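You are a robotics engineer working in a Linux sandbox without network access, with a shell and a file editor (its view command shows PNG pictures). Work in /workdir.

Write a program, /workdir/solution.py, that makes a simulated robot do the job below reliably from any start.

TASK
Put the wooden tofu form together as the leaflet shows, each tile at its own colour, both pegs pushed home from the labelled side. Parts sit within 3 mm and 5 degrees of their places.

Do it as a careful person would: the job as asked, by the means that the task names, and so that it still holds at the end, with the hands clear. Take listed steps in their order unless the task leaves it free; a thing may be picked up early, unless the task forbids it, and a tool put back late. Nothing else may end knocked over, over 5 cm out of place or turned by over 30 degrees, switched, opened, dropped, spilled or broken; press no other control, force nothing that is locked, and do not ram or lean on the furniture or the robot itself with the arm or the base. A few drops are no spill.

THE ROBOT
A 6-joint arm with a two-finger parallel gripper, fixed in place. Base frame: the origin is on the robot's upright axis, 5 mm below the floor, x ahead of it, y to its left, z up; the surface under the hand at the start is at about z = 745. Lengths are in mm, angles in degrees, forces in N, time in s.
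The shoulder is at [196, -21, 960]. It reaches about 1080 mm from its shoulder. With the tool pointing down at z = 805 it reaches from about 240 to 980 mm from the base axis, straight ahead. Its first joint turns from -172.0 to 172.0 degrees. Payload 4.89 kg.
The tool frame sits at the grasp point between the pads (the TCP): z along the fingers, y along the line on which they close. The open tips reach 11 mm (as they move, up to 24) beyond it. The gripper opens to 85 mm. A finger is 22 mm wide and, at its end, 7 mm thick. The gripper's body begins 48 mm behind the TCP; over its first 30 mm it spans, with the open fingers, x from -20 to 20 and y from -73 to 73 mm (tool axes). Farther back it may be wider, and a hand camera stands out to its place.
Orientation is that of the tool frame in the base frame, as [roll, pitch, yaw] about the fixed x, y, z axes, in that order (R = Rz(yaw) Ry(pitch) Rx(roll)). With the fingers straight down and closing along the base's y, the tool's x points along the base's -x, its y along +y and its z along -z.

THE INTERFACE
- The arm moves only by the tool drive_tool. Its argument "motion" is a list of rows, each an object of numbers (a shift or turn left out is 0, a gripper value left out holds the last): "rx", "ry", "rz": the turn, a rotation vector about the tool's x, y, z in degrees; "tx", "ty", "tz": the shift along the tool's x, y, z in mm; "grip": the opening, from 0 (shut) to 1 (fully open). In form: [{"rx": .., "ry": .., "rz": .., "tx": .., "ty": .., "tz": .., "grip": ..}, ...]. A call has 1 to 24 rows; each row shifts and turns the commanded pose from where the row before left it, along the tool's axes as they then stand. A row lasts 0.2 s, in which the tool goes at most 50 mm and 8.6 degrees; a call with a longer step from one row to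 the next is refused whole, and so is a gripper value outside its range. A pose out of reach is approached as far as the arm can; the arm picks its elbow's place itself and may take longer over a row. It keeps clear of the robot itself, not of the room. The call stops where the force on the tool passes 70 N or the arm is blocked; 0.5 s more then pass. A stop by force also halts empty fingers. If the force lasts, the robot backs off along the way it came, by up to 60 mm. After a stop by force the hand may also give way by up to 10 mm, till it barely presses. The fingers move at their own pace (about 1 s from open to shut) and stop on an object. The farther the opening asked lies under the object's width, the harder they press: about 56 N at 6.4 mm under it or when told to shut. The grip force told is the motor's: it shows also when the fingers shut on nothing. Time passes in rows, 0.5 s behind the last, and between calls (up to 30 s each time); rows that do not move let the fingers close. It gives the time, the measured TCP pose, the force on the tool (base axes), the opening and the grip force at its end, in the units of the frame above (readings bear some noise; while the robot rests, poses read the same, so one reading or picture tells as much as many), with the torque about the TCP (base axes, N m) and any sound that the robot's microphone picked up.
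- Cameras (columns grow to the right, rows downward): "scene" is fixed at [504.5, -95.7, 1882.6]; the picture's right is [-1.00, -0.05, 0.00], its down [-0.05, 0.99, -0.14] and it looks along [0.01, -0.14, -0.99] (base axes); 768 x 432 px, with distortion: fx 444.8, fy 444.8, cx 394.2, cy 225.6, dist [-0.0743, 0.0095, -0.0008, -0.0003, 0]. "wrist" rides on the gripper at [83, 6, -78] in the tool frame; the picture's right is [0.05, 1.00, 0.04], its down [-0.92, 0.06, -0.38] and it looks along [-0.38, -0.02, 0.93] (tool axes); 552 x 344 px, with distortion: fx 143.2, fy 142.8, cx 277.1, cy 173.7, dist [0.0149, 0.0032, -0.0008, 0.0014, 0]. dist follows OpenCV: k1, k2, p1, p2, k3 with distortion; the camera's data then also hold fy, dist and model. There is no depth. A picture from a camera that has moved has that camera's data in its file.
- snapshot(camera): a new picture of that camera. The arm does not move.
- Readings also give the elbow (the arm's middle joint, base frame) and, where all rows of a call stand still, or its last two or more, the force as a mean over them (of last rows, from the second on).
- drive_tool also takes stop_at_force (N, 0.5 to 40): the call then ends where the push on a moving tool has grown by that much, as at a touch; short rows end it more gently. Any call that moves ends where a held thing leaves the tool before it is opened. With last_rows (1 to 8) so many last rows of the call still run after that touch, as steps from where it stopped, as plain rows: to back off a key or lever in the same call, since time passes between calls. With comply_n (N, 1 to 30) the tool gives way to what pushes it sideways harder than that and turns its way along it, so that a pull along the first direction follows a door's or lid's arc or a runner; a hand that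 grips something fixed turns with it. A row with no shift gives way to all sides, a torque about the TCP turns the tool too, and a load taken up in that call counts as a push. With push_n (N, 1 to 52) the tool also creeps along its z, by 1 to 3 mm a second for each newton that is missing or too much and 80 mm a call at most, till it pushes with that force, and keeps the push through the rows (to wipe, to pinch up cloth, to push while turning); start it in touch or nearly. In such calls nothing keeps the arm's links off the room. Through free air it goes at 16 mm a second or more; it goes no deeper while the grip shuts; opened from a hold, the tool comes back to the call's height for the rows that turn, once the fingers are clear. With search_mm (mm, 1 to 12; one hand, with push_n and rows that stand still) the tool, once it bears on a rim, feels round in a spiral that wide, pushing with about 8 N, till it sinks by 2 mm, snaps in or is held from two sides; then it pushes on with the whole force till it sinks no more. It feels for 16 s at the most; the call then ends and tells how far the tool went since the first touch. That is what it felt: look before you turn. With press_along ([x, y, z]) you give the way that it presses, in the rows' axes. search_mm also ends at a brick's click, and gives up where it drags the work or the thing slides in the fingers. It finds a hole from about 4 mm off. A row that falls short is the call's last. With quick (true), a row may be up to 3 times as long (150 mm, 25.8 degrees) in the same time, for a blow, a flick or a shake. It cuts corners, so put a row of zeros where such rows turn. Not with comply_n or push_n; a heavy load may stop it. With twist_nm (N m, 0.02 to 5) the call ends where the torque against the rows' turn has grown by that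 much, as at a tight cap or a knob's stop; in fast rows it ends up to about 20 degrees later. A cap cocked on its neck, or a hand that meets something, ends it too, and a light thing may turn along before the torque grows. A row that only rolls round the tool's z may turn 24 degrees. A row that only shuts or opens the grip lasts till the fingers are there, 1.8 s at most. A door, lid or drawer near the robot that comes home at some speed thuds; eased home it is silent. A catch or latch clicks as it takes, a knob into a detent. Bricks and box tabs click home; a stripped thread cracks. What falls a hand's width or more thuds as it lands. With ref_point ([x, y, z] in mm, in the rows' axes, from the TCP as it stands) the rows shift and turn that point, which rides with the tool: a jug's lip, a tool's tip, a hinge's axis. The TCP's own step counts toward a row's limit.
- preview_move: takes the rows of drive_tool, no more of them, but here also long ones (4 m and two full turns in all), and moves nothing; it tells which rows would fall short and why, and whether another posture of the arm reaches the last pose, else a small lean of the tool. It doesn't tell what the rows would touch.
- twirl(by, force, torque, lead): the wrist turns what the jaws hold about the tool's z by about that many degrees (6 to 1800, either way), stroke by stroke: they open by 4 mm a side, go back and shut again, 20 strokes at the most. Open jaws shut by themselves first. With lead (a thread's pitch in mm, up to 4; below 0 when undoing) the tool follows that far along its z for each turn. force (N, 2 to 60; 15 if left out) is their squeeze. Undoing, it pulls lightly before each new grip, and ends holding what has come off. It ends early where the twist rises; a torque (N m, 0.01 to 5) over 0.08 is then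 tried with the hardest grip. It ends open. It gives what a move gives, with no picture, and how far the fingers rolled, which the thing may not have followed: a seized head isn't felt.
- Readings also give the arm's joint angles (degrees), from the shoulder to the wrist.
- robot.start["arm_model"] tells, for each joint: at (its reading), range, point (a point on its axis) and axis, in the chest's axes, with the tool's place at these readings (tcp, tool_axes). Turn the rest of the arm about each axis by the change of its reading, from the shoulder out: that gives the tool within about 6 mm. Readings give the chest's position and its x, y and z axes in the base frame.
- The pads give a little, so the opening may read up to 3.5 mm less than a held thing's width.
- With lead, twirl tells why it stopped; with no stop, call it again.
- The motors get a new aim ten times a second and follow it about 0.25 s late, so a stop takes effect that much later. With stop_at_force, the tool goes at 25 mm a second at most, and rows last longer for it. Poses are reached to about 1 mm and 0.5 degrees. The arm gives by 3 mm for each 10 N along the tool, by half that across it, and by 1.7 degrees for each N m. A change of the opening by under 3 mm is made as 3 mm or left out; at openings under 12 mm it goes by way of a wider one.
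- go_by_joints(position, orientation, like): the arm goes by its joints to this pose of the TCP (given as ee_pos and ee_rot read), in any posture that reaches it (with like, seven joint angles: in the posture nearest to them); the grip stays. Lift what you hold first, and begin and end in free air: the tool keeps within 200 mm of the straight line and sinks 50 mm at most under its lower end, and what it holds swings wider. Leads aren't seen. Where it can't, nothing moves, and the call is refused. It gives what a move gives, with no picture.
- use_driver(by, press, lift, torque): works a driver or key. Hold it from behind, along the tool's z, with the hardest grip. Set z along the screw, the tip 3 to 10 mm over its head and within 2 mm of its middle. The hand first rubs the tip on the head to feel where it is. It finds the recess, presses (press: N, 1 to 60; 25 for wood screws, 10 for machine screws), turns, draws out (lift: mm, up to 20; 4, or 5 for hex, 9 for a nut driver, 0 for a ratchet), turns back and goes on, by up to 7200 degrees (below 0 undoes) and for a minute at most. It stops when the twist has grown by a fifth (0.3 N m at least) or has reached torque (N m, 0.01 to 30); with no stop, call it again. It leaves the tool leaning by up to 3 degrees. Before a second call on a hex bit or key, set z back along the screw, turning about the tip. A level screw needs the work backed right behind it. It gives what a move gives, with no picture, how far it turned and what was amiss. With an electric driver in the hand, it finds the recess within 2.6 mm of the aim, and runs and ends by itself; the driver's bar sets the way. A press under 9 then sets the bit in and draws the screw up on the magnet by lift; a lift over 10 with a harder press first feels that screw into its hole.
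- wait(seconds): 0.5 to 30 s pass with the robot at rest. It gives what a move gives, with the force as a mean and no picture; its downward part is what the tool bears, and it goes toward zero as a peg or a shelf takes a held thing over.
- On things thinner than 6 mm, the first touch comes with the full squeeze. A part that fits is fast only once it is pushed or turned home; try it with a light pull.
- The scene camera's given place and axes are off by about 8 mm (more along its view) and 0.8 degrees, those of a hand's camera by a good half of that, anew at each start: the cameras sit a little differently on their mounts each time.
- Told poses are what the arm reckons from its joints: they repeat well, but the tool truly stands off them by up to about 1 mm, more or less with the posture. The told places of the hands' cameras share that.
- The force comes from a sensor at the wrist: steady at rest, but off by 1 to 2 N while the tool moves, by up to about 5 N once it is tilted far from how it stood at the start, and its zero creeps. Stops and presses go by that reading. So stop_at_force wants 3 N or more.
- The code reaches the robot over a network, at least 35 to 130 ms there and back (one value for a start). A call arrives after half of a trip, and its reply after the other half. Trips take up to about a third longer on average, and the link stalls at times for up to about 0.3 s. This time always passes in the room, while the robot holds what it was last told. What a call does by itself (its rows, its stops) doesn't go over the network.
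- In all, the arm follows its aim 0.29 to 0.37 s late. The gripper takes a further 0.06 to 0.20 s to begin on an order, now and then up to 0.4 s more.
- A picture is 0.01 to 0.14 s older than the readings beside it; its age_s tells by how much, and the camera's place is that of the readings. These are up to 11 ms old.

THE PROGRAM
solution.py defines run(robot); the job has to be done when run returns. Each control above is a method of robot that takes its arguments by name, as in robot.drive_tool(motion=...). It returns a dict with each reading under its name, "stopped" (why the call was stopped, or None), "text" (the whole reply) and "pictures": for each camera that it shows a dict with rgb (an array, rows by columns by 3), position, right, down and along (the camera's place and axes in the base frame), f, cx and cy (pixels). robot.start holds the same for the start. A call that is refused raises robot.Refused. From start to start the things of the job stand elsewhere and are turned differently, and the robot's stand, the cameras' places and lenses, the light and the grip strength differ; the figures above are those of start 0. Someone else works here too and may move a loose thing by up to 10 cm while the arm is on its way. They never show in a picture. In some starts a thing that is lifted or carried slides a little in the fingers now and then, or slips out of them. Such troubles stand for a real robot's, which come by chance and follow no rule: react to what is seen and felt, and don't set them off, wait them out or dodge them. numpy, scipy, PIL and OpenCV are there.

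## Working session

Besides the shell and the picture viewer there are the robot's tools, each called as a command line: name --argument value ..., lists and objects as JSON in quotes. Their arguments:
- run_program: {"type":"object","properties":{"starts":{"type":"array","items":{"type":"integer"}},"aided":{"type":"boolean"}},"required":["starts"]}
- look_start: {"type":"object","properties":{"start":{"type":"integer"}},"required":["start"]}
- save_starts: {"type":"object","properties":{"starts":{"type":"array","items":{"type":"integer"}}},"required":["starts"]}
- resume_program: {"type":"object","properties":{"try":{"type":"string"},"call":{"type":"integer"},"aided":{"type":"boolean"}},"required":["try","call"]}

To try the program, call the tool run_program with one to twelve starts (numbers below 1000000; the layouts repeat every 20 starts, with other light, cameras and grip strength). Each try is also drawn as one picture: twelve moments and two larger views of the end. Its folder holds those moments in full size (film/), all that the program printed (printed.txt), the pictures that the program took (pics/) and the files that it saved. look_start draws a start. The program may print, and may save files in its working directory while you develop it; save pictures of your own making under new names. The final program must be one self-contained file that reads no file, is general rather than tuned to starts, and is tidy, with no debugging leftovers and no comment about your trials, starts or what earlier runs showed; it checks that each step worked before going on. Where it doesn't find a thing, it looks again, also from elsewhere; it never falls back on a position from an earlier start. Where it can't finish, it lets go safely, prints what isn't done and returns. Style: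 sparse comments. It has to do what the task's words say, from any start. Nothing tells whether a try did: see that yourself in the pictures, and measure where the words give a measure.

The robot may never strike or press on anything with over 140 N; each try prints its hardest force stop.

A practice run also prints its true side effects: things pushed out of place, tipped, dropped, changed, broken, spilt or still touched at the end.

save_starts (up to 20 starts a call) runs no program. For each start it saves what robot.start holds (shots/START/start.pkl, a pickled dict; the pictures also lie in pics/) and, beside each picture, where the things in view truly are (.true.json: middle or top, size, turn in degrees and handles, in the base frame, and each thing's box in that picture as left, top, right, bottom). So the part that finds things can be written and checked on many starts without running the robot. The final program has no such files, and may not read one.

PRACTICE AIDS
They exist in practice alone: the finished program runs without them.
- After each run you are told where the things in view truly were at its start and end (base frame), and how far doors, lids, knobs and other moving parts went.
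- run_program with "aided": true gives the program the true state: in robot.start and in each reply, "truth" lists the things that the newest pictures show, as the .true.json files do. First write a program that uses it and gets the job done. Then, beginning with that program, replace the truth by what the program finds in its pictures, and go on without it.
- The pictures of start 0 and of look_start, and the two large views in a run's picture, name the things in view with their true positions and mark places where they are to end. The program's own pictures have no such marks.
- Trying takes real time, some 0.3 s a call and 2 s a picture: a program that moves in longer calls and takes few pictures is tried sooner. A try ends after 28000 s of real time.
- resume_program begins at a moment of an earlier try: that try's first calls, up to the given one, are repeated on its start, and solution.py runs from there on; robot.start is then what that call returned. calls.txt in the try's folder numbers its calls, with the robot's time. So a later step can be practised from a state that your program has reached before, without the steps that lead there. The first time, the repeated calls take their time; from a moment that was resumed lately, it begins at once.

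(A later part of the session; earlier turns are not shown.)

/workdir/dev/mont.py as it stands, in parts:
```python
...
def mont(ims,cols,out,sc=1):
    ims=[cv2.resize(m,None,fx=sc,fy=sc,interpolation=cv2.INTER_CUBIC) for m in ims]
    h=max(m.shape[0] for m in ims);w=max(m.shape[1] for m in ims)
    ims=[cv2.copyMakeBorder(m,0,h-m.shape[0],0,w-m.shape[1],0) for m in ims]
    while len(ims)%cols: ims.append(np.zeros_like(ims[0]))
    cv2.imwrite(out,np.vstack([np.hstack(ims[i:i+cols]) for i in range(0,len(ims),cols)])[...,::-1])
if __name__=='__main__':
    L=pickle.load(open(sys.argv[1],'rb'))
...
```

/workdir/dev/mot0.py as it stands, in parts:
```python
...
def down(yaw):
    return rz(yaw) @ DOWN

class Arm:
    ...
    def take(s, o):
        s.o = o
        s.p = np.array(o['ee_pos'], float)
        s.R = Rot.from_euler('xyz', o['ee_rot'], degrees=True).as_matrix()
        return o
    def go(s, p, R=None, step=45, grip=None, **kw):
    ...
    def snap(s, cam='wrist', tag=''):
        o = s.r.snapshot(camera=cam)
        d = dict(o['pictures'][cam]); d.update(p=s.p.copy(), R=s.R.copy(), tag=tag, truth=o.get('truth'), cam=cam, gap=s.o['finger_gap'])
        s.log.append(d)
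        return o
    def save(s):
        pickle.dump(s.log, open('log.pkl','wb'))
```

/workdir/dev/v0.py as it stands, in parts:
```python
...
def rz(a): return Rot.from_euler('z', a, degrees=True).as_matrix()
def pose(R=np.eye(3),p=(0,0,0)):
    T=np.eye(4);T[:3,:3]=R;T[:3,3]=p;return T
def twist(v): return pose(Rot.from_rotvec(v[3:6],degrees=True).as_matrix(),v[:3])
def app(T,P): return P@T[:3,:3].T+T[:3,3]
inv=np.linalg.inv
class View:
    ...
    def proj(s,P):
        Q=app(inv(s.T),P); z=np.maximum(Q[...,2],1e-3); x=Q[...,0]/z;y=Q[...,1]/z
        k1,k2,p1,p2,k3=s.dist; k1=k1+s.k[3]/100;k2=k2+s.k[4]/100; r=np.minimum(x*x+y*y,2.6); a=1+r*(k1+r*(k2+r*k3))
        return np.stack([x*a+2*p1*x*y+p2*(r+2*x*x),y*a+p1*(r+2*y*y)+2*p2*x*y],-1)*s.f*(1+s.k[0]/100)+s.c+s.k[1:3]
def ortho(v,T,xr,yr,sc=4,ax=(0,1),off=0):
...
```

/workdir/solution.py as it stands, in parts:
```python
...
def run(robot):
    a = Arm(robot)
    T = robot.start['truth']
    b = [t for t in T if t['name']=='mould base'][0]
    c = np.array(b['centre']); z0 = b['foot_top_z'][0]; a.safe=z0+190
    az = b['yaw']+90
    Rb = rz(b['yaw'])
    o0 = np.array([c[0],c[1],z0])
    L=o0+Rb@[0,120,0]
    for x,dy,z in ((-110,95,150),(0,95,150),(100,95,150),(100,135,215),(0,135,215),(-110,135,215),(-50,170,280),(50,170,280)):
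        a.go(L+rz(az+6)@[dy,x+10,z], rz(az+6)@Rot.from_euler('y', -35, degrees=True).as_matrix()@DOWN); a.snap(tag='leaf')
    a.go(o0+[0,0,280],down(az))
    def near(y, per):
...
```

View /workdir/tmp/m.png

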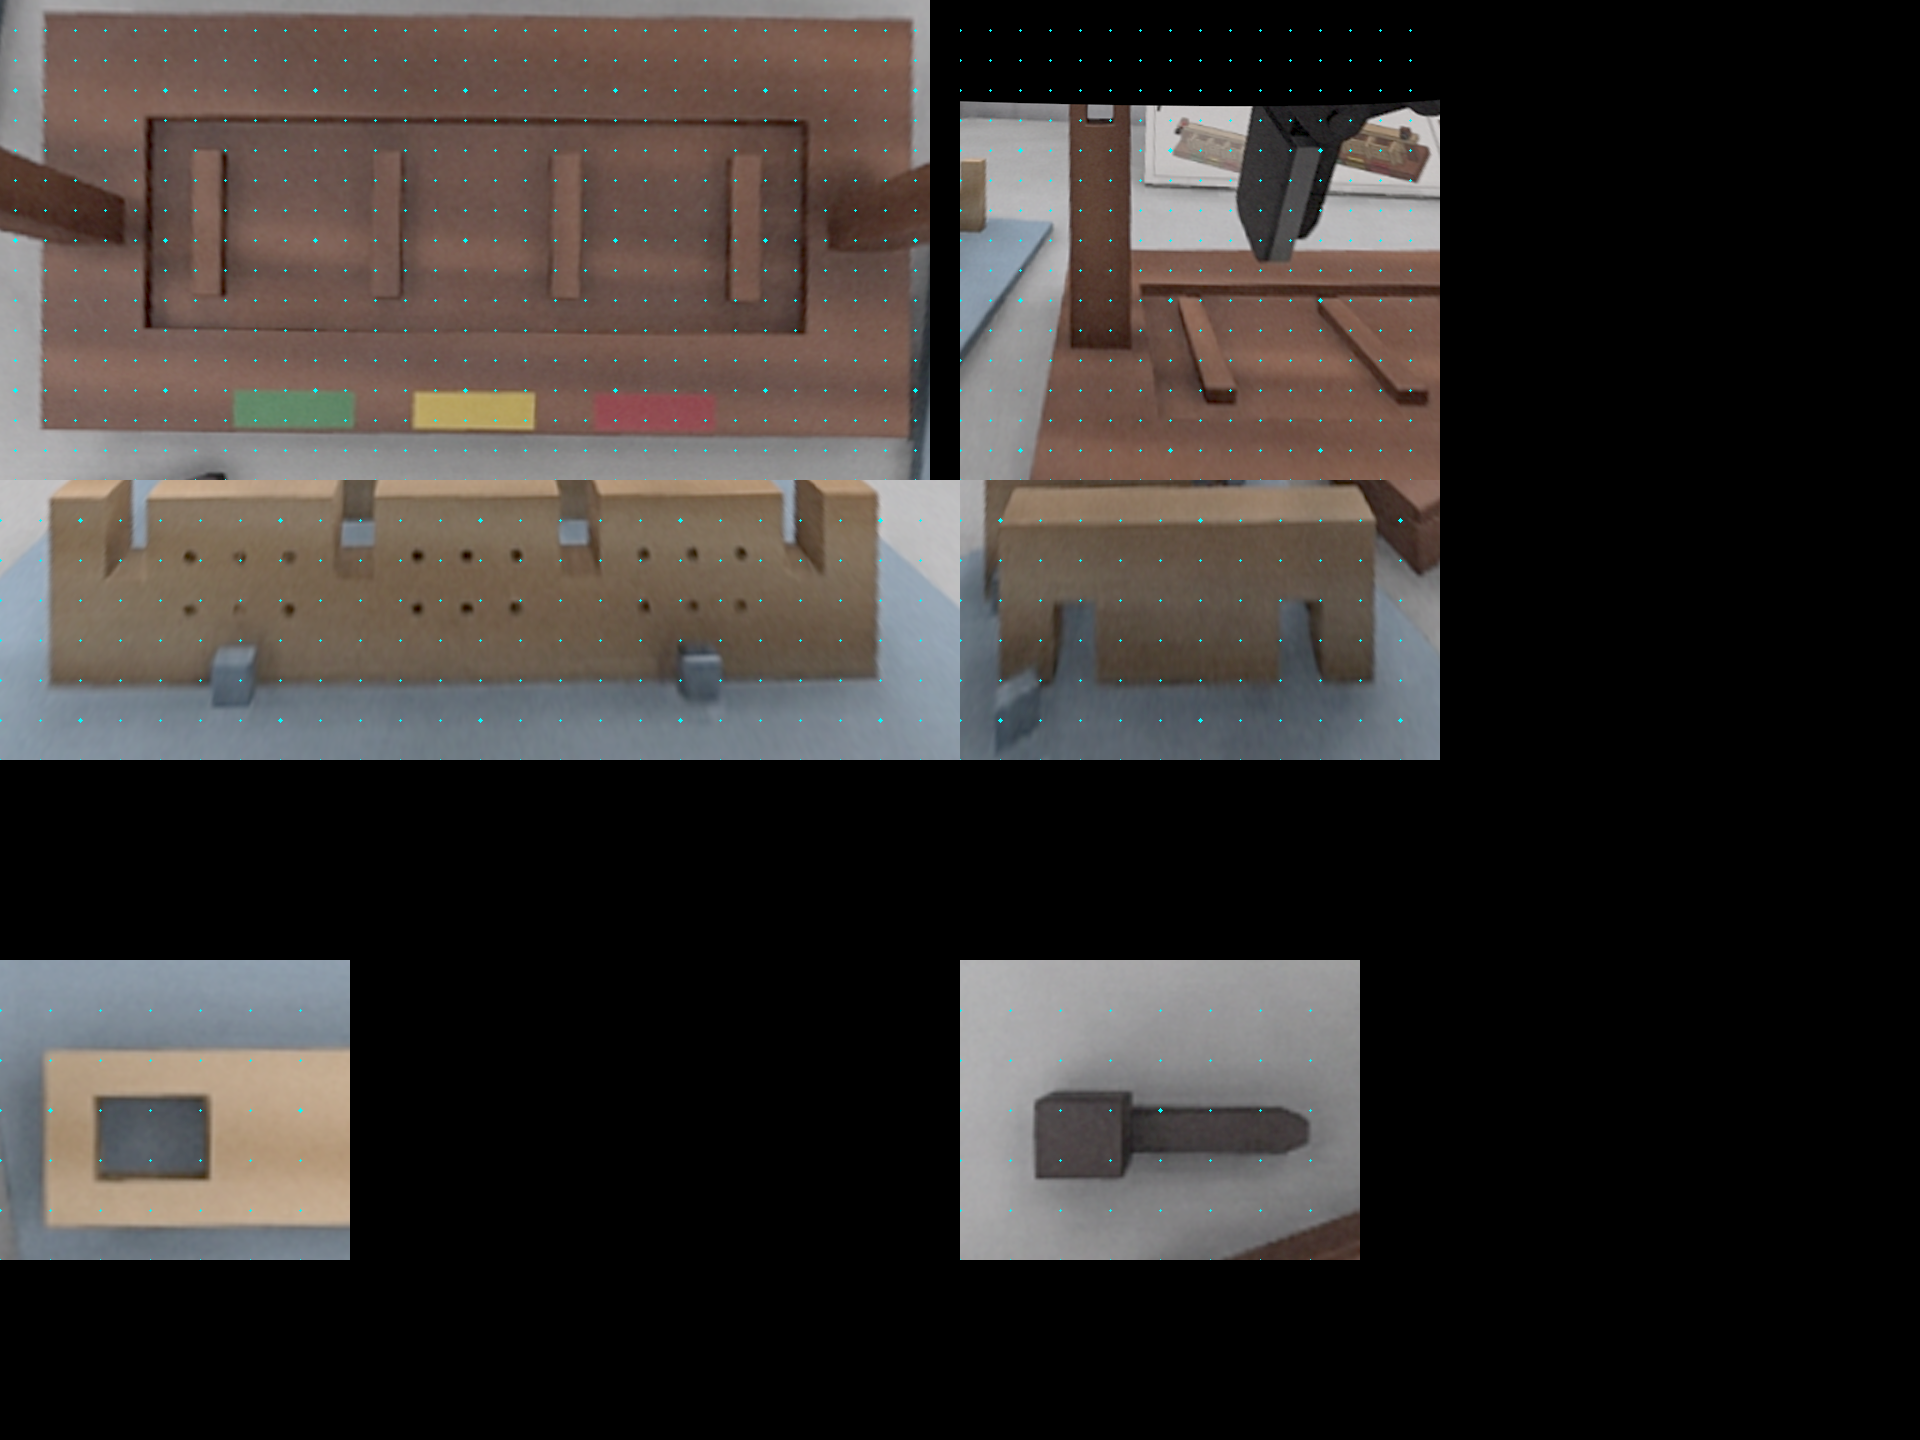

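```bash
cd /workdir; cat > dev/geo.py <<'EOF'
import sys;sys.path.insert(0,'/workdir/dev')
from v0 import *; from mont import mont
def box(x,y,z,cx=0,cy=0): return [[cx-x/2,cy-y/2,z[0]],[cx+x/2,cy+y/2,z[1]]]
def runs(m):
    d=np.diff(np.r_[0,m.astype(int),0]); return zip(np.where(d>0)[0],np.where(d<0)[0])
class Shape:
    def __init__(s,solids,cuts=(),lines=()):
        B=np.array(list(solids)+list(cuts),float).round(6)
        g=[np.unique(B[:,:,k]) for k in range(3)]
        M=np.stack(np.meshgrid(*[(a[1:]+a[:-1])/2 for a in g],indexing='ij'),-1)
        ins=((M[...,None,:]>B[:,0])&(M[...,None,:]<B[:,1])).all(-1)
        occ=ins[...,:len(solids)].any(-1)&~ins[...,len(solids):].any(-1)
        E=[]
        for k in range(3):
            i,j=[a for a in range(3) if a!=k]
            o=np.pad(np.moveaxis(occ,k,2),((1,1),(1,1),(0,0))).astype(int)
            e=(o[1:,1:]+o[:-1,1:]+o[1:,:-1]+o[:-1,:-1])%2==1
            for a,b in zip(*np.where(e.any(2))):
                for r in runs(e[a,b]):
                    q=np.zeros((2,3));q[:,i]=g[i][a];q[:,j]=g[j][b];q[:,k]=g[k][list(r)];E.append(q)
        s.edges=np.array(E+list(lines))
        left=occ.copy();s.boxes=[]
        while left.any():
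            lo=np.argwhere(left)[0];hi=lo+1
            for k in range(3):
                while hi[k]<occ.shape[k]:
                    hi[k]+=1
                    if not occ[tuple(map(slice,lo,hi))].all(): hi[k]-=1;break
            left[tuple(map(slice,lo,hi))]=False
            s.boxes.append([[g[k][c[k]] for k in range(3)] for c in (lo,hi)])
        s.boxes=np.array(s.boxes)
def hidden(c,P,boxes):
    d=c-P; d=np.where(abs(d)<1e-9,1e-9,d)
    a=(boxes[:,0]+.15-P[:,None])/d[:,None];b=(boxes[:,1]-.15-P[:,None])/d[:,None]
    t0=np.minimum(a,b).max(-1);t1=np.maximum(a,b).min(-1)
    return ((t0<t1)&(t1>0)&(t0<1)).any(1)
def rect(x0,x1,y0,y1,z):
    c=np.array([[x0,y0,z],[x1,y0,z],[x1,y1,z],[x0,y1,z]]);return [c[[i,(i+1)%4]] for i in range(4)]
G=dict(base=dict(L=288,W=139,H=24,rl=220,rw=71,fl=18,pitch=59.6,rx=9.7,ry=48,rz=23,px=129,pw=20,pd=14,ph=129,hw=10,h0=108,h1=119,lw=40,l0=-68.5,l1=-56.5),
 side=dict(L=219,t=10,H=50,pitch=59.6,sw=11.5,sz=27),cross=dict(L=99,t=10,H=44,p=30,sw=11.5,sz=22),
 bar=dict(L=298,W=36,H=16,px=129,hw=22,hd=16),block=dict(W=48,h=20,w=18,H=57),tile=dict(W=48,H=12),
 peg=dict(w=16,l=18,h=18,sw=9,s0=0.01,s1=10,L=49))
def make(k,g):
    class o:pass
    o.__dict__; p=type('P',(),g)
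    if k=='base':
        xs=p.pitch*np.array([-1.5,-.5,.5,1.5])
        return Shape([box(p.L,p.W,(0,p.fl))]+[box(p.L,(p.W-p.rw)/2,(0,p.H),0,a*(p.W+p.rw)/4) for a in(-1,1)]+[box((p.L-p.rl)/2,p.W,(0,p.H),a*(p.L+p.rl)/4) for a in(-1,1)]
          +[box(p.rx,p.ry,(0,p.rz),x) for x in xs]+[box(p.pw,p.pd,(0,p.ph),a*p.px) for a in (-1,1)],[box(p.hw,30,(p.h0,p.h1),a*p.px) for a in (-1,1)],
          sum([rect(x-p.lw/2,x+p.lw/2,p.l0,p.l1,p.H+.2) for x in (-p.pitch,0,p.pitch)],[]))
    if k=='side': return Shape([box(p.L,p.t,(0,p.H))],[box(p.sw,20,(p.sz,70),x*p.pitch) for x in(-1.5,-.5,.5,1.5)])
    if k=='cross': return Shape([box(p.L,p.t,(0,p.H))],[box(p.sw,20,(-1,p.sz),x*p.p) for x in(-1,1)])
    if k=='bar': return Shape([box(p.L,p.W,(0,p.H))],[box(p.hw,p.hd,(-1,30),x*p.px) for x in(-1,1)])
    if k=='block': return Shape([box(p.W,p.W,(0,p.h)),box(p.w,p.w,(0,p.H))])
    if k=='tile': return Shape([box(p.W,p.W,(0,p.H))])
    if k=='peg': return Shape([[[-p.w/2,-27.5,0],[p.w/2,-27.5+p.l,p.h]],[[-p.sw/2,-20,p.s0],[p.sw/2,-27.5+p.L,p.s1]]])
def handmask(views):
    m=np.max([cv2.GaussianBlur(v.img.max(2),(0,0),1) for v in views],0)<100
    return cv2.dilate(m.astype(np.uint8),np.ones((13,13)))>0
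def measure(v,T,sh,others,r,mask,step=3):
    E=sh.edges; n=np.maximum(1,(np.linalg.norm(E[:,1]-E[:,0],axis=1)/step).astype(int)-1)
    ei=np.repeat(np.arange(len(E)),n); fr=np.concatenate([(np.arange(k)+1)/(k+1) for k in n])
    D=(E[:,1]-E[:,0])[ei];P=E[ei,0]+D*fr[:,None];W=app(T,P)
    u=v.proj(W);h,w=v.img.shape[:2]
    ok=(u>6).all(1)&(u[:,0]<w-7)&(u[:,1]<h-7)&(app(inv(v.T),W)[:,2]>20)
    for To,so in others: ok[ok]&=~hidden(app(inv(To),v.T[:3,3]),app(inv(To),W[ok]),so.boxes)
    ok[ok]&=~mask[u[ok,1].astype(int),u[ok,0].astype(int)]
    ei,fr,D,P,u=ei[ok],fr[ok],D[ok],P[ok],u[ok]
    if len(u)<5: return None
    t=v.proj(app(T,P+D*1e-3))-u;t/=np.linalg.norm(t,axis=1)[:,None];nn=np.c_[-t[:,1],t[:,0]]
    dd=u[None]-u[:,None]
    crowd=((abs((dd*nn[:,None]).sum(-1))<3)&(abs((dd*t[:,None]).sum(-1))<2.5)&(ei[None]!=ei[:,None])).any(1)
    o=np.arange(-r-1,r+1.01,.5)
    q=(u[:,None,None]+nn[:,None,None]*o[None,:,None,None]+t[:,None,None]*np.array([-1,0,1.])[None,None,:,None]).astype(np.float32).reshape(len(u),-1,2)
    pr=cv2.remap(v.img,q[...,0],q[...,1],cv2.INTER_CUBIC).reshape(len(u),len(o),3,3).mean(2)
    g=np.linalg.norm(pr[:,2:]-pr[:,:-2],axis=-1);o=o[2:-2]
    a,b,c=g[:,:-2],g[:,1:-1],g[:,2:]
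    sc=np.where((b>=a)&(b>c)&(b>5),np.sqrt(b)*np.exp(-(o/r)**2),0);j=sc.argmax(1);i=np.arange(len(u))
    a,b,c=a[i,j],b[i,j],c[i,j];off=o[j]+.25*(a-c)/np.minimum(a-2*b+c,-1e-6)
    ok=(sc.max(1)>0)&~crowd
    return ei[ok],fr[ok],(u+nn*off[:,None])[ok],nn[ok],np.minimum(b[ok]/20,1)
def draw(v,bodies,sc=3):
    m=cv2.resize((255*(v.rgb/255.)**.7).astype(np.uint8),None,fx=sc,fy=sc,interpolation=cv2.INTER_CUBIC)
    for T,sh in bodies:
        W=app(T,np.concatenate([np.linspace(*e,2+int(np.linalg.norm(e[1]-e[0])/2)) for e in sh.edges]));ok=app(inv(v.T),W)[:,2]>20
        for To,so in bodies: ok&=~hidden(app(inv(To),v.T[:3,3]),app(inv(To),W),so.boxes)
        for x,y in ((v.proj(W[ok])+.5)*sc-.5).round().astype(int):
            if 0<=x<m.shape[1] and 0<=y<m.shape[0]: m[y,x]=(0,255,255)
    return m
def bundle(views,objs,G,sched,mask,X=None):
    X=X or {}
    X.setdefault('cam',np.zeros(6));X.setdefault('k',np.zeros(5))
    for i in range(len(objs)): X.setdefault(('o',i),np.zeros(6))
    for i in range(len(views)): X.setdefault(('v',i),np.zeros(6))
    for k in G: X.setdefault(k,np.zeros(len(G[k])))
    idx={};n=0
    for k,x in X.items(): idx[k]=np.arange(n,n+len(x));n+=len(x)
    mk=lambda k,x:make(k,{a:b+c for (a,b),c in zip(G[k].items(),x)})
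    def setv(j): v=views[j];v.T=v.told@twist(X['cam'])@twist(X['v',j]);v.k=X['k']
    for r,sg,sv,sk in sched:
        S={k:mk(k,X[k]) for k in G};dE={}
        for k in G:
            dE[k]=[]
            for e in np.eye(len(X[k])):
                E=mk(k,X[k]+e*.002).edges;j=np.abs(S[k].edges[:,None]-E[None]).sum((2,3)).argmin(1);dE[k].append(np.clip((E[j]-S[k].edges)/.002,-2,2))
        sig=np.concatenate([[5,5,5,.6,.6,.6] if k=='cam' else [sk]*5 if k=='k' else [sg]*len(x) if k in G else [5,5,5,.3,.3,3] if k[0]=='o' else [sv]*3+[sv/5]*3 for k,x in X.items()])
        H=np.diag(1/sig**2);b=-np.concatenate(list(X.values()))/sig**2;al=[]
        for j,v in enumerate(views):
            setv(j);bod=[(T@twist(X['o',i]),S[k]) for i,(k,T) in enumerate(objs)]
            for i,(k,T0) in enumerate(objs):
                if np.linalg.norm(T0[:3,3]-v.T[:3,3])>(400 if k=='base' else 280): continue
                m=measure(v,*bod[i],bod,r,mask)
                if m is None or len(m[0])<5: continue
                ei,fr,tg,nn,w=m;pt=lambda E:E[ei,0]*(1-fr[:,None])+E[ei,1]*fr[:,None];P=pt(S[k].edges)
                def res(P=P): setv(j);return ((v.proj(app(T0@twist(X['o',i]),P))-tg)*nn).sum(1)
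                e=res();J=[]
                keys=['cam','k',('v',j),('o',i)]
                for key in keys:
                    for c in range(len(X[key])):
                        X[key][c]+=.01;J.append((res()-e)/.01);X[key][c]-=.01
                for d in dE[k]: J.append((res(P+.01*pt(d))-e)/.01)
                J=np.array(J).T;w=w/(1+(e/(r*.2))**2)**2;ii=np.concatenate([idx[q] for q in keys+[k]])
                H[np.ix_(ii,ii)]+=J.T@(J*w[:,None]);b[ii]-=J.T@(w*e);al.append(e)
        d=np.linalg.solve(H,b)
        for k in X: X[k]+=d[idx[k]]
        al=np.concatenate(al);print(r,len(al),np.median(abs(al)).round(3),X['cam'].round(2),X['k'].round(2))
    sd=np.sqrt(np.diag(inv(H)))*.3
    for j in range(len(views)): setv(j)
    return X,[(T@twist(X['o',i]),mk(k,X[k])) for i,(k,T) in enumerate(objs)],{k:sd[idx[k]] for k in X}
def kind(n): return [k for k in G if k in n][0]
if __name__=='__main__':
    np.set_printoptions(suppress=True,linewidth=150)
    import json
    V=[View(d) for f in ('003','004') for d in pickle.load(open(f'/workdir/runs/{f}_start16/log.pkl','rb')) if d['tag']!='leaf']
    tr=json.load(open('/workdir/shots/16/pics/000_scene.true.json'))['things']
    objs=[(kind(t['name']),pose(rz(t['yaw']),t['centre'][:2]+t['foot_top_z'][:1])) for t in tr if not t['tilt']]
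    X,bod,sd=bundle(V,objs,G,[(10,.01,.01,.01)]*3+[(6,.1,.01,.01)]*3+[(4,2,.01,.01)]*4+[(2.5,3,.01,.01)]*3+[(2,3,.01,1)]*2+[(2,3,.5,1)]*3,handmask(V))
    for k in G: print(k,{a:f'{b+c:.2f}~{s:.2f}' for (a,b),c,s in zip(G[k].items(),X[k],sd[k])})
    for i,o in enumerate(objs): print(o[0],X['o',i].round(2))
    print(np.std([X['v',j] for j in range(len(V))],0))
    mont([draw(V[i],bod,2)[:480,150:-150] for i in (2,3,8,11,20,26)],2,'/workdir/tmp/m.png')
EOF
time python3 dev/geo.py
```

```text
10 18962 4.56 [ 0.21 -0.18  0.22  0.15  0.01  0.01] [ 0. -0.  0. -0. -0.]
10 18782 4.181 [ 0.4  -0.35  0.56  0.31  0.01 -0.  ] [ 0. -0.  0. -0. -0.]
10 18839 3.723 [ 0.59 -0.73  1.04  0.42 -0.02 -0.03] [ 0.   -0.01  0.   -0.    0.  ]
6 17616 2.228 [ 0.66 -0.93  1.31  0.47 -0.03 -0.03] [ 0.   -0.    0.    0.01  0.01]
6 17716 2.076 [ 0.76 -1.17  1.54  0.5  -0.03 -0.04] [ 0.   -0.    0.    0.01  0.01]
6 17687 1.965 [ 0.92 -1.4   1.69  0.52 -0.03 -0.06] [ 0.   -0.    0.    0.01  0.01]
4 16398 1.385 [ 1.03 -1.56  1.84  0.53 -0.02 -0.07] [ 0.   -0.    0.    0.    0.01]
4 16446 1.355 [ 1.14 -1.66  1.88  0.53 -0.02 -0.07] [ 0.   -0.    0.    0.    0.01]
4 16474 1.321 [ 1.26 -1.75  1.85  0.54 -0.02 -0.08] [ 0.   -0.    0.    0.    0.01]
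4 16530 1.306 [ 1.38 -1.84  1.78  0.53 -0.02 -0.09] [ 0.   -0.    0.    0.    0.01]
2.5 14474 0.945 [ 1.44 -1.87  1.75  0.53 -0.02 -0.1 ] [ 0. -0.  0.  0.  0.]
2.5 14504 0.938 [ 1.49 -1.9   1.7   0.53 -0.03 -0.1 ] [ 0. -0.  0.  0.  0.]
2.5 14584 0.931 [ 1.54 -1.93  1.65  0.53 -0.03 -0.11] [-0. -0.  0.  0.  0.]
2 13440 0.79 [ 1.47 -1.92  1.6   0.49 -0.06 -0.11] [ 0.   -0.3   0.23 -0.    0.01]
2 13484 0.777 [ 1.43 -1.93  1.56  0.46 -0.09 -0.11] [ 0.   -0.54  0.39  0.    0.02]
2 13519 0.767 [ 1.42 -1.86  1.39  0.43 -0.11 -0.12] [-0.02 -0.81  0.54  0.01  0.03]
2 13628 0.714 [ 1.44 -1.87  1.36  0.41 -0.13 -0.13] [-0.05 -1.02  0.65  0.02  0.04]
2 13795 0.678 [ 1.45 -1.86  1.33  0.39 -0.14 -0.14] [-0.09 -1.18  0.77  0.02  0.05]
base {'L': '287.68~0.08', 'W': '140.08~0.06', 'H': '23.48~0.06', 'rl': '218.29~0.09', 'rw': '71.33~0.09', 'fl': '18.69~0.07', 'pitch': '59.42~0.03', 'rx': '9.39~0.06', 'ry': '48.66~0.12', 'rz': '22.44~0.07', 'px': '128.42~0.05', 'pw': '20.73~0.07', 'pd': '15.13~0.06', 'ph': '128.79~0.16', 'hw': '9.36~0.15', 'h0': '107.05~0.14', 'h1': '119.09~0.54', 'lw': '39.62~0.15', 'l0': '-69.20~0.09', 'l1': '-57.57~0.08'}
side {'L': '218.43~0.17', 't': '10.14~0.04', 'H': '48.91~0.11', 'pitch': '59.66~0.04', 'sw': '10.96~0.07', 'sz': '25.28~0.12'}
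cross {'L': '98.02~0.10', 't': '9.56~0.03', 'H': '42.87~0.07', 'p': '29.74~0.05', 'sw': '11.40~0.09', 'sz': '22.12~0.19'}
bar {'L': '296.47~0.16', 'W': '35.15~0.04', 'H': '15.27~0.09', 'px': '127.33~0.09', 'hw': '23.31~0.09', 'hd': '16.25~0.10'}
block {'W': '47.69~0.04', 'h': '20.28~0.05', 'w': '18.10~0.05', 'H': '56.61~0.08'}
tile {'W': '48.86~0.08', 'H': '11.42~0.09'}
peg {'w': '15.18~0.07', 'l': '18.29~0.10', 'h': '17.64~0.17', 'sw': '8.57~0.07', 's0': '0.29~0.19', 's1': '8.81~0.16', 'L': '51.09~0.17'}
base [-0.12  1.03 -1.63  0.5  -0.25  0.16]
side [-0.45 -2.29 -5.53  0.44  0.04 -0.12]
side [ 0.35  0.56 -3.92 -0.01 -0.46  1.36]
tile [ 0.85 -1.13 -1.22 -0.01 -0.01 -0.2 ]
block [-0.85  0.28 -1.    0.04 -0.02  0.14]
block [ 0.47  1.1   1.55 -0.16  0.05 -0.15]
tile [-0.77 -3.29  0.76  0.02 -0.01 -0.04]
block [-0.2   0.77  0.61 -0.01  0.02 -0.64]
cross [ 1.54  3.33 -1.86 -0.    0.02  0.27]
cross [-0.07 -1.32 -0.01  0.05  0.1  -0.16]
cross [ 1.96  3.42 -3.04 -0.02 -0.    0.29]
cross [ 2.41  2.93 -0.37 -0.04  0.02  0.16]
bar [-1.09 -1.31 -0.75 -0.12 -0.33  0.26]
peg [-1.98 -1.39 -3.61 -0.02  0.    0.19]
peg [-0.71  0.91 -1.27  0.02 -0.01 -0.45]
[0.11595447 0.1090816  0.14039585 0.02109215 0.02064017 0.02689826]
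real	0m29.929s
user	0m50.315s
sys	0m0.315s
```

View /workdir/tmp/m.png

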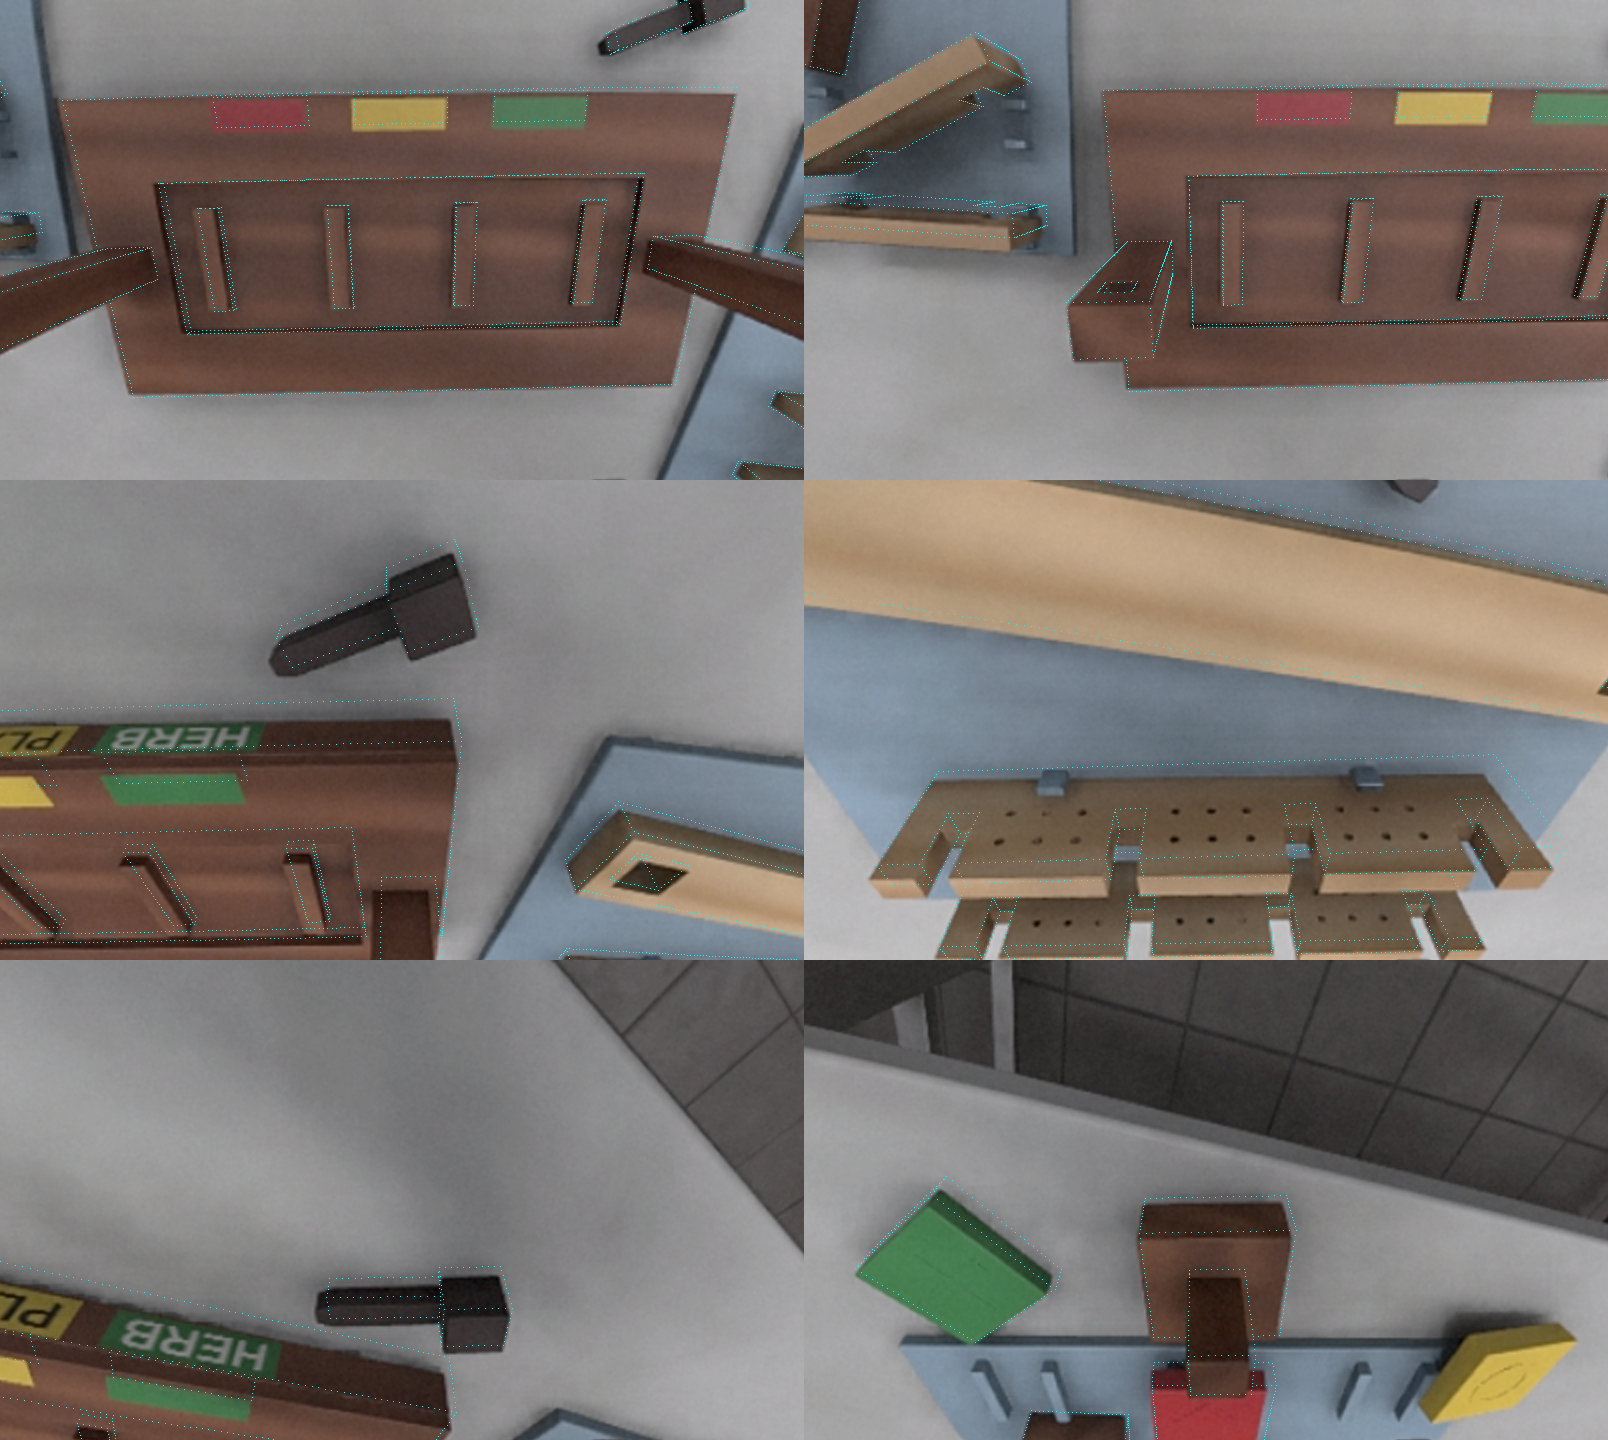

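```bash
cd /workdir; export OMP_NUM_THREADS=1; python3 - <<'EOF'
s=open('dev/geo.py').read()
s=s.replace("np.sqrt(b)*np.exp(-(o/r)**2)","(b if r>3 else np.sqrt(b))*np.exp(-(o/r)**2*(.3 if r>5 else 1))")
s=s.replace("np.minimum(b[ok]/20,1)","np.minimum(b[ok]/(60 if r>5 else 20),1)**2")
s=s.replace("w=w/(1+(e/(r*.2))**2)**2","w=w/(1+(e/(r*(.5 if r>5 else .2)))**2)")
s=s.replace("[5,5,5,.3,.3,3] if k[0]=='o'","([5,5,5,.3,.3,3] if r<8 else [.01]*6) if k[0]=='o'")
s=s.replace("[(10,.01,.01,.01)]*3+[(6,.1,.01,.01)]*3","[(14,.001,.001,.001)]*6+[(9,.001,.001,.001)]*5+[(6,.1,.01,.01)]*4")
s=s.replace("for i in (2,3,8,11,20,26)],2","for i in (3,8,11,20)],2")
open('dev/geo.py','w').write(s)
EOF
time python3 dev/geo.py | tail -42
```

```text
9 18947 1.089 [ 2.5  -4.15 -0.89  0.4   0.17 -0.08] [ 0.  0. -0.  0.  0.]
9 18955 1.089 [ 2.5  -4.14 -0.9   0.4   0.17 -0.08] [ 0.  0. -0.  0.  0.]
9 18954 1.091 [ 2.5  -4.15 -0.91  0.39  0.17 -0.08] [ 0.  0. -0.  0.  0.]
6 18837 0.946 [ 2.36 -4.36 -1.84  0.16  0.17 -0.05] [ 0.    0.   -0.    0.    0.01]
6 18677 0.418 [ 2.33 -4.48 -1.99  0.1   0.18 -0.06] [ 0.   -0.   -0.   -0.   -0.01]
6 18347 0.393 [ 2.24 -4.51 -1.99  0.08  0.2  -0.06] [ 0.   -0.   -0.01  0.   -0.  ]
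6 17729 0.388 [ 2.22 -4.52 -1.99  0.07  0.2  -0.06] [ 0.   -0.   -0.01  0.    0.  ]
4 17133 0.36 [ 2.35 -4.57 -1.77  0.06  0.19 -0.06] [ 0. -0. -0.  0.  0.]
4 16504 0.197 [ 2.36 -4.56 -1.72  0.06  0.19 -0.06] [ 0.01 -0.   -0.    0.    0.  ]
4 16075 0.185 [ 2.35 -4.55 -1.69  0.06  0.19 -0.06] [ 0. -0. -0.  0.  0.]
4 16267 0.182 [ 2.36 -4.55 -1.69  0.06  0.19 -0.06] [ 0. -0. -0.  0.  0.]
2.5 16201 0.178 [ 2.36 -4.55 -1.69  0.06  0.19 -0.06] [ 0. -0. -0.  0.  0.]
2.5 16144 0.176 [ 2.36 -4.55 -1.69  0.06  0.19 -0.06] [ 0. -0. -0.  0.  0.]
2.5 16057 0.175 [ 2.36 -4.55 -1.69  0.06  0.19 -0.06] [ 0. -0. -0.  0.  0.]
2 16151 0.175 [ 2.24 -4.65 -1.71  0.12  0.17 -0.06] [ 0.03 -0.29 -0.39  0.01 -0.  ]
2 16116 0.171 [ 2.19 -4.69 -1.71  0.14  0.16 -0.05] [ 0.04 -0.39 -0.5   0.01 -0.01]
2 16147 0.172 [ 2.16 -4.54 -1.68  0.15  0.13 -0.05] [ 0.02 -0.63 -0.37  0.04 -0.02]
2 16125 0.14 [ 2.15 -4.5  -1.66  0.16  0.12 -0.05] [ 0.   -0.69 -0.37  0.04 -0.03]
2 16093 0.137 [ 2.15 -4.5  -1.66  0.16  0.12 -0.05] [-0.   -0.71 -0.37  0.04 -0.03]
base {'L': '286.72~0.05', 'W': '138.33~0.03', 'H': '23.11~0.02', 'rl': '219.08~0.14', 'rw': '70.75~0.07', 'fl': '22.56~0.14', 'pitch': '59.44~0.02', 'rx': '8.62~0.06', 'ry': '47.39~0.09', 'rz': '23.32~0.05', 'px': '126.67~0.03', 'pw': '21.40~0.03', 'pd': '15.52~0.02', 'ph': '126.14~0.07', 'hw': '9.93~0.79', 'h0': '112.03~0.34', 'h1': '118.94~0.89', 'lw': '39.71~0.05', 'l0': '-68.97~0.09', 'l1': '-55.21~0.02'}
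side {'L': '217.71~0.09', 't': '9.96~0.02', 'H': '49.66~0.04', 'pitch': '59.41~0.03', 'sw': '10.69~0.03', 'sz': '27.48~0.05'}
cross {'L': '98.36~0.05', 't': '9.71~0.02', 'H': '42.94~0.05', 'p': '29.63~0.03', 'sw': '11.08~0.05', 'sz': '22.17~0.09'}
bar {'L': '296.59~0.11', 'W': '35.28~0.02', 'H': '15.29~0.04', 'px': '126.76~0.05', 'hw': '23.33~0.05', 'hd': '17.33~0.05'}
block {'W': '47.59~0.02', 'h': '20.55~0.03', 'w': '17.31~0.02', 'H': '56.06~0.04'}
tile {'W': '47.66~0.03', 'H': '10.61~0.04'}
peg {'w': '15.29~0.04', 'l': '17.25~0.05', 'h': '17.17~0.07', 'sw': '8.65~0.04', 's0': '-0.06~0.09', 's1': '8.30~0.08', 'L': '51.27~0.14'}
base [ 0.26 -0.2   2.99 -0.08 -0.01 -0.38]
side [ 0.43 -0.1   0.38  0.01  0.03 -0.3 ]
side [-0.06 -0.64  0.44 -0.1  -0.01 -0.31]
tile [-0.4  -0.07  1.32 -0.05  0.09 -0.29]
block [ 0.46  0.43  1.49  0.15 -0.06 -0.02]
block [ 0.08 -0.25  1.26 -0.07 -0.04 -0.44]
tile [ 0.3   0.32  0.97 -0.04 -0.1  -0.19]
block [ 0.16  0.03  1.26 -0.13 -0.18  0.1 ]
cross [ 0.34 -0.14  0.89 -0.11 -0.01 -0.  ]
cross [-0.22  0.36  0.84 -0.12  0.04 -0.29]
cross [-0.2   0.09  0.82 -0.11  0.04 -0.06]
cross [-0.22  0.48  0.9  -0.12  0.03  0.02]
bar [ 0.26  0.01  0.8  -0.04 -0.02  0.44]
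peg [-0.65 -0.25  0.95  0.01 -0.06  0.39]
peg [-0.26  0.04  1.15 -0.01  0.05  0.11]
[0.09610171 0.1034332  0.12382805 0.01904    0.01959552 0.02250721]
real	0m45.326s
user	0m44.952s
sys	0m0.578s
```

```bash
cd /workdir; export OMP_NUM_THREADS=1; cat > dev/geo2.py <<'EOF'
from geo import *
import json
np.set_printoptions(suppress=True,linewidth=150)
N=dict(base=dict(L=290,W=140,H=26,rl=221.2,rw=71.2,fl=20,pitch=60,rx=8.8,ry=48.8,rz=25.9,px=128,pw=22,pd=16,ph=130,hw=10.2,h0=106,h1=116,lw=40,l0=-69.8,l1=-56),
 side=dict(L=220,t=10,H=50,pitch=60,sw=11.2,sz=28),cross=dict(L=100,t=10,H=44,p=30,sw=11.2,sz=22),
 bar=dict(L=300,W=36,H=16,px=128,hw=23.2,hd=17.2),block=dict(W=48.4,h=22,w=18,H=58),tile=dict(W=48.4,H=12),
 peg=dict(w=16,l=18,h=18,sw=9,s0=0.01,s1=9,L=50))
for k in N: G[k]={a:b*.99 for a,b in N[k].items()}
V=[View(d) for f in ('003','004') for d in pickle.load(open(f'/workdir/runs/{f}_start16/log.pkl','rb')) if d['tag']!='leaf']
tr=json.load(open('/workdir/shots/16/pics/000_scene.true.json'))['things']
objs=[(kind(t['name']),pose(rz(t['yaw']),t['centre'][:2]+t['foot_top_z'][:1])) for t in tr if not t['tilt']]
import geo
mk=geo.make
def make2(k,g):
    s=mk(k,g); s.edges=s.edges[s.edges[:,:,2].max(1)>.5]; return s
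geo.make=make2
X,bod,sd=bundle(V,objs,G,[(4,.001,.01,.01)]*3+[(2,.001,.3,.01)]*2+[(1.5,3,.3,.01)]*4,handmask(V),{'cam':np.array([2.36,-4.55,-1.69,.06,.19,-.06])})
for k in G: print(k,{a:f'{(b+c)/.99:.2f}~{s:.2f}' for (a,b),c,s in zip(G[k].items(),X[k],sd[k])})
print([(o[0],X['o',i][2].round(2).item()) for i,o in enumerate(objs)])
T=bod[0][0]@np.diag([.99,.99,.99,1]);Tp=bod[-1][0]@np.diag([.99,.99,.99,1])
mont([ortho(V[8],T,(-150,-106),(90,135),9,(0,2),-8),ortho(V[1],T,(-150,-106),(90,135),9,(0,2),-8),ortho(V[3],T,(106,150),(90,135),9,(0,2),-8),
 ortho(V[4],T,(-125,-75),(-5,45),8,(0,1),26),ortho(V[20],Tp,(-32,32),(-10,30),6.2,(1,0),4.5),ortho(V[19],Tp,(-32,32),(-20,20),6.2,(1,0),9),
 ortho(V[11],bod[2][0],(10,50),(20,60),10,(0,2),5),ortho(V[23],bod[9][0],(10,55),(-5,40),9,(0,2),5)],4,'/workdir/tmp/m.png')
EOF
cd dev; python3 geo2.py
```

```text
4 16727 0.563 [ 2.31 -4.44 -1.86  0.1   0.21 -0.06] [ 0. -0. -0.  0. -0.]
4 16561 0.286 [ 2.32 -4.41 -1.87  0.1   0.21 -0.06] [ 0. -0. -0.  0. -0.]
4 16543 0.271 [ 2.33 -4.4  -1.87  0.11  0.21 -0.06] [ 0. -0. -0.  0. -0.]
2 16414 0.26 [ 2.38 -4.3  -1.97  0.12  0.2  -0.05] [ 0. -0. -0.  0. -0.]
2 16440 0.228 [ 2.42 -4.27 -1.99  0.12  0.19 -0.05] [ 0. -0. -0.  0. -0.]
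1.5 16371 0.219 [ 2.47 -4.29 -1.81  0.12  0.18 -0.05] [ 0. -0. -0.  0.  0.]
1.5 16291 0.156 [ 2.46 -4.31 -1.78  0.11  0.18 -0.06] [ 0. -0. -0.  0. -0.]
1.5 16316 0.145 [ 2.46 -4.32 -1.77  0.11  0.18 -0.06] [ 0. -0. -0.  0. -0.]
1.5 16325 0.144 [ 2.45 -4.33 -1.76  0.11  0.18 -0.06] [ 0. -0. -0.  0. -0.]
base {'L': '289.61~0.04', 'W': '139.72~0.03', 'H': '25.81~0.36', 'rl': '221.00~0.04', 'rw': '71.12~0.04', 'fl': '20.39~0.36', 'pitch': '59.95~0.01', 'rx': '9.47~0.02', 'ry': '48.52~0.05', 'rz': '25.64~0.36', 'px': '127.92~0.02', 'pw': '21.62~0.03', 'pd': '15.68~0.02', 'ph': '129.93~0.36', 'hw': '10.09~0.14', 'h0': '105.89~0.36', 'h1': '116.47~0.43', 'lw': '40.09~0.05', 'l0': '-69.79~0.05', 'l1': '-55.72~0.02'}
side {'L': '219.94~0.08', 't': '10.05~0.02', 'H': '50.34~0.55', 'pitch': '60.00~0.02', 'sw': '10.80~0.03', 'sz': '27.94~0.55'}
cross {'L': '99.34~0.05', 't': '9.81~0.02', 'H': '43.87~0.49', 'p': '29.93~0.03', 'sw': '11.23~0.05', 'sz': '22.87~0.49'}
bar {'L': '299.53~0.10', 'W': '35.59~0.02', 'H': '16.11~0.77', 'px': '128.01~0.05', 'hw': '23.54~0.06', 'hd': '17.43~0.05'}
block {'W': '48.10~0.02', 'h': '22.05~0.51', 'w': '17.56~0.02', 'H': '57.99~0.51'}
tile {'W': '48.18~0.03', 'H': '11.95~0.69'}
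peg {'w': '15.51~0.04', 'l': '17.47~0.05', 'h': '18.12~0.55', 'sw': '8.80~0.04', 's0': '0.01~0.90', 's1': '9.14~0.55', 'L': '51.33~0.14'}
[('base', 0.62), ('side', 0.33), ('side', 0.43), ('tile', 0.12), ('block', 0.22), ('block', 0.04), ('tile', -0.27), ('block', -0.16), ('cross', 0.53), ('cross', 0.44), ('cross', 0.49), ('cross', 0.55), ('bar', 0.29), ('peg', 0.3), ('peg', 0.41)]
```

View /workdir/tmp/m.png

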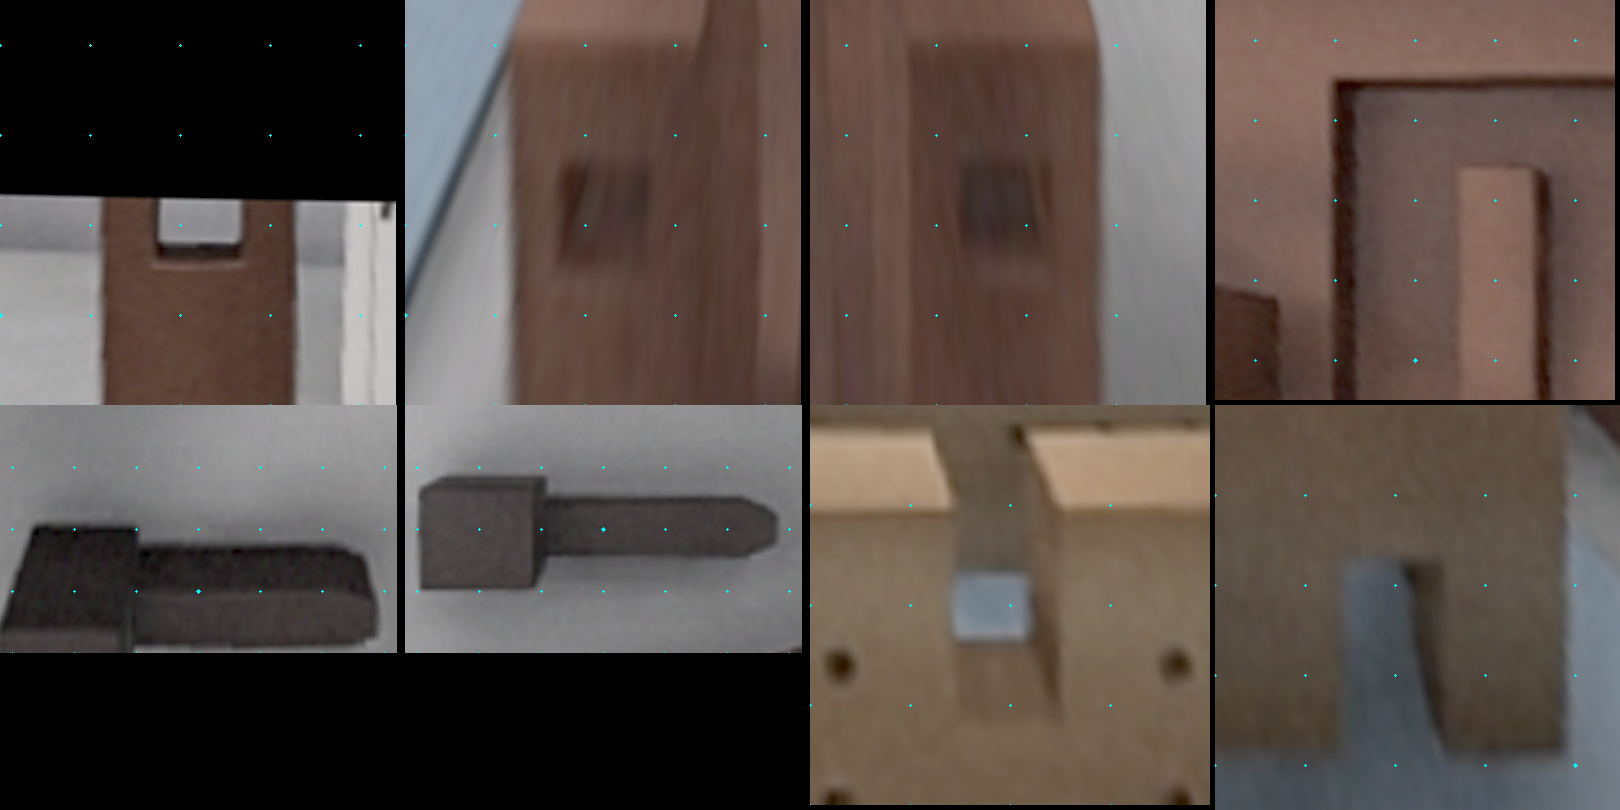

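```bash
cd /workdir
cat dev/mot0.py > solution.py; cat >> solution.py <<'EOF'

def run(robot):
    np.set_printoptions(suppress=True,precision=2)
    a = Arm(robot)
    T = robot.start['truth']
    b = [t for t in T if t['name']=='mould base'][0]
    c = np.array(b['centre']); z0 = b['foot_top_z'][0]
    Rb = rz(b['yaw']); o0 = np.array([c[0],c[1],z0])
    def d(tag,rows,**k):
        t=a.o['clock']; o=a.take(robot.drive_tool(motion=rows,**k)); print(tag,round(o['clock']-t,1),a.p-ref,o['ee_rot'],o['contact_force'],o['ft_torque'],o['finger_gap'],o['finger_force'],o['stopped'] or '')
        return o
    ref=o0+Rb@[0,-50,80]
    a.go(ref+[0,0,150],down(0)); a.go(ref,down(0)); print(a.p-ref)
    for i in range(2): d('zero',[{}])
    for i in range(4): d('ty.3',[{'ty':.3}])
    for i in range(4): d('ty-.3',[{'ty':-.3}])
    for i in range(3): d('tx.3',[{'tx':.3}])
    for i in range(3): d('tx-.3',[{'tx':-.3}])
    for i in range(3): d('rz.2',[{'rz':.2}])
    for i in range(3): d('rz-.2',[{'rz':-.2}])
    for i in range(2):
        d('ty40',[{'ty':40}]); d('ty-40',[{'ty':-40}])
    d('up',[{'tz':-20}]); d('dn',[{'tz':20}])
    d('g.5',[{'grip':.5}]); a.snap(); d('g.2',[{'grip':.2}]); a.snap(); d('g0',[{'grip':0}]); a.snap()
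    print(d('touch',[{'tz':2}]*24,stop_at_force=4)['text'])
    d('zero',[{},{}]); d('up',[{'tz':-5}])
    d('touch',[{'tz':.5}]*24,stop_at_force=3)
    d('zero',[{},{}]);
    d('push',[{}]*5,push_n=10); d('zero',[{},{}])
    print(d('search',[{}]*3,push_n=10,search_mm=2)['text'])
    d('up',[{'tz':-40}]*4)
    p=o0+Rb@[0,-100,40]; R=down(b['yaw']+90)
    a.go(p+[0,0,150],R); a.go(p,R); ref=p
    for i in range(4): d('side',[{'tx':-1}]*(18 if i==0 else 4),stop_at_force=25)
    d('back',[{'tx':10}]);d('up',[{'tz':-40}]*4)
    a.save()
EOF
```

```text
(no output)
```

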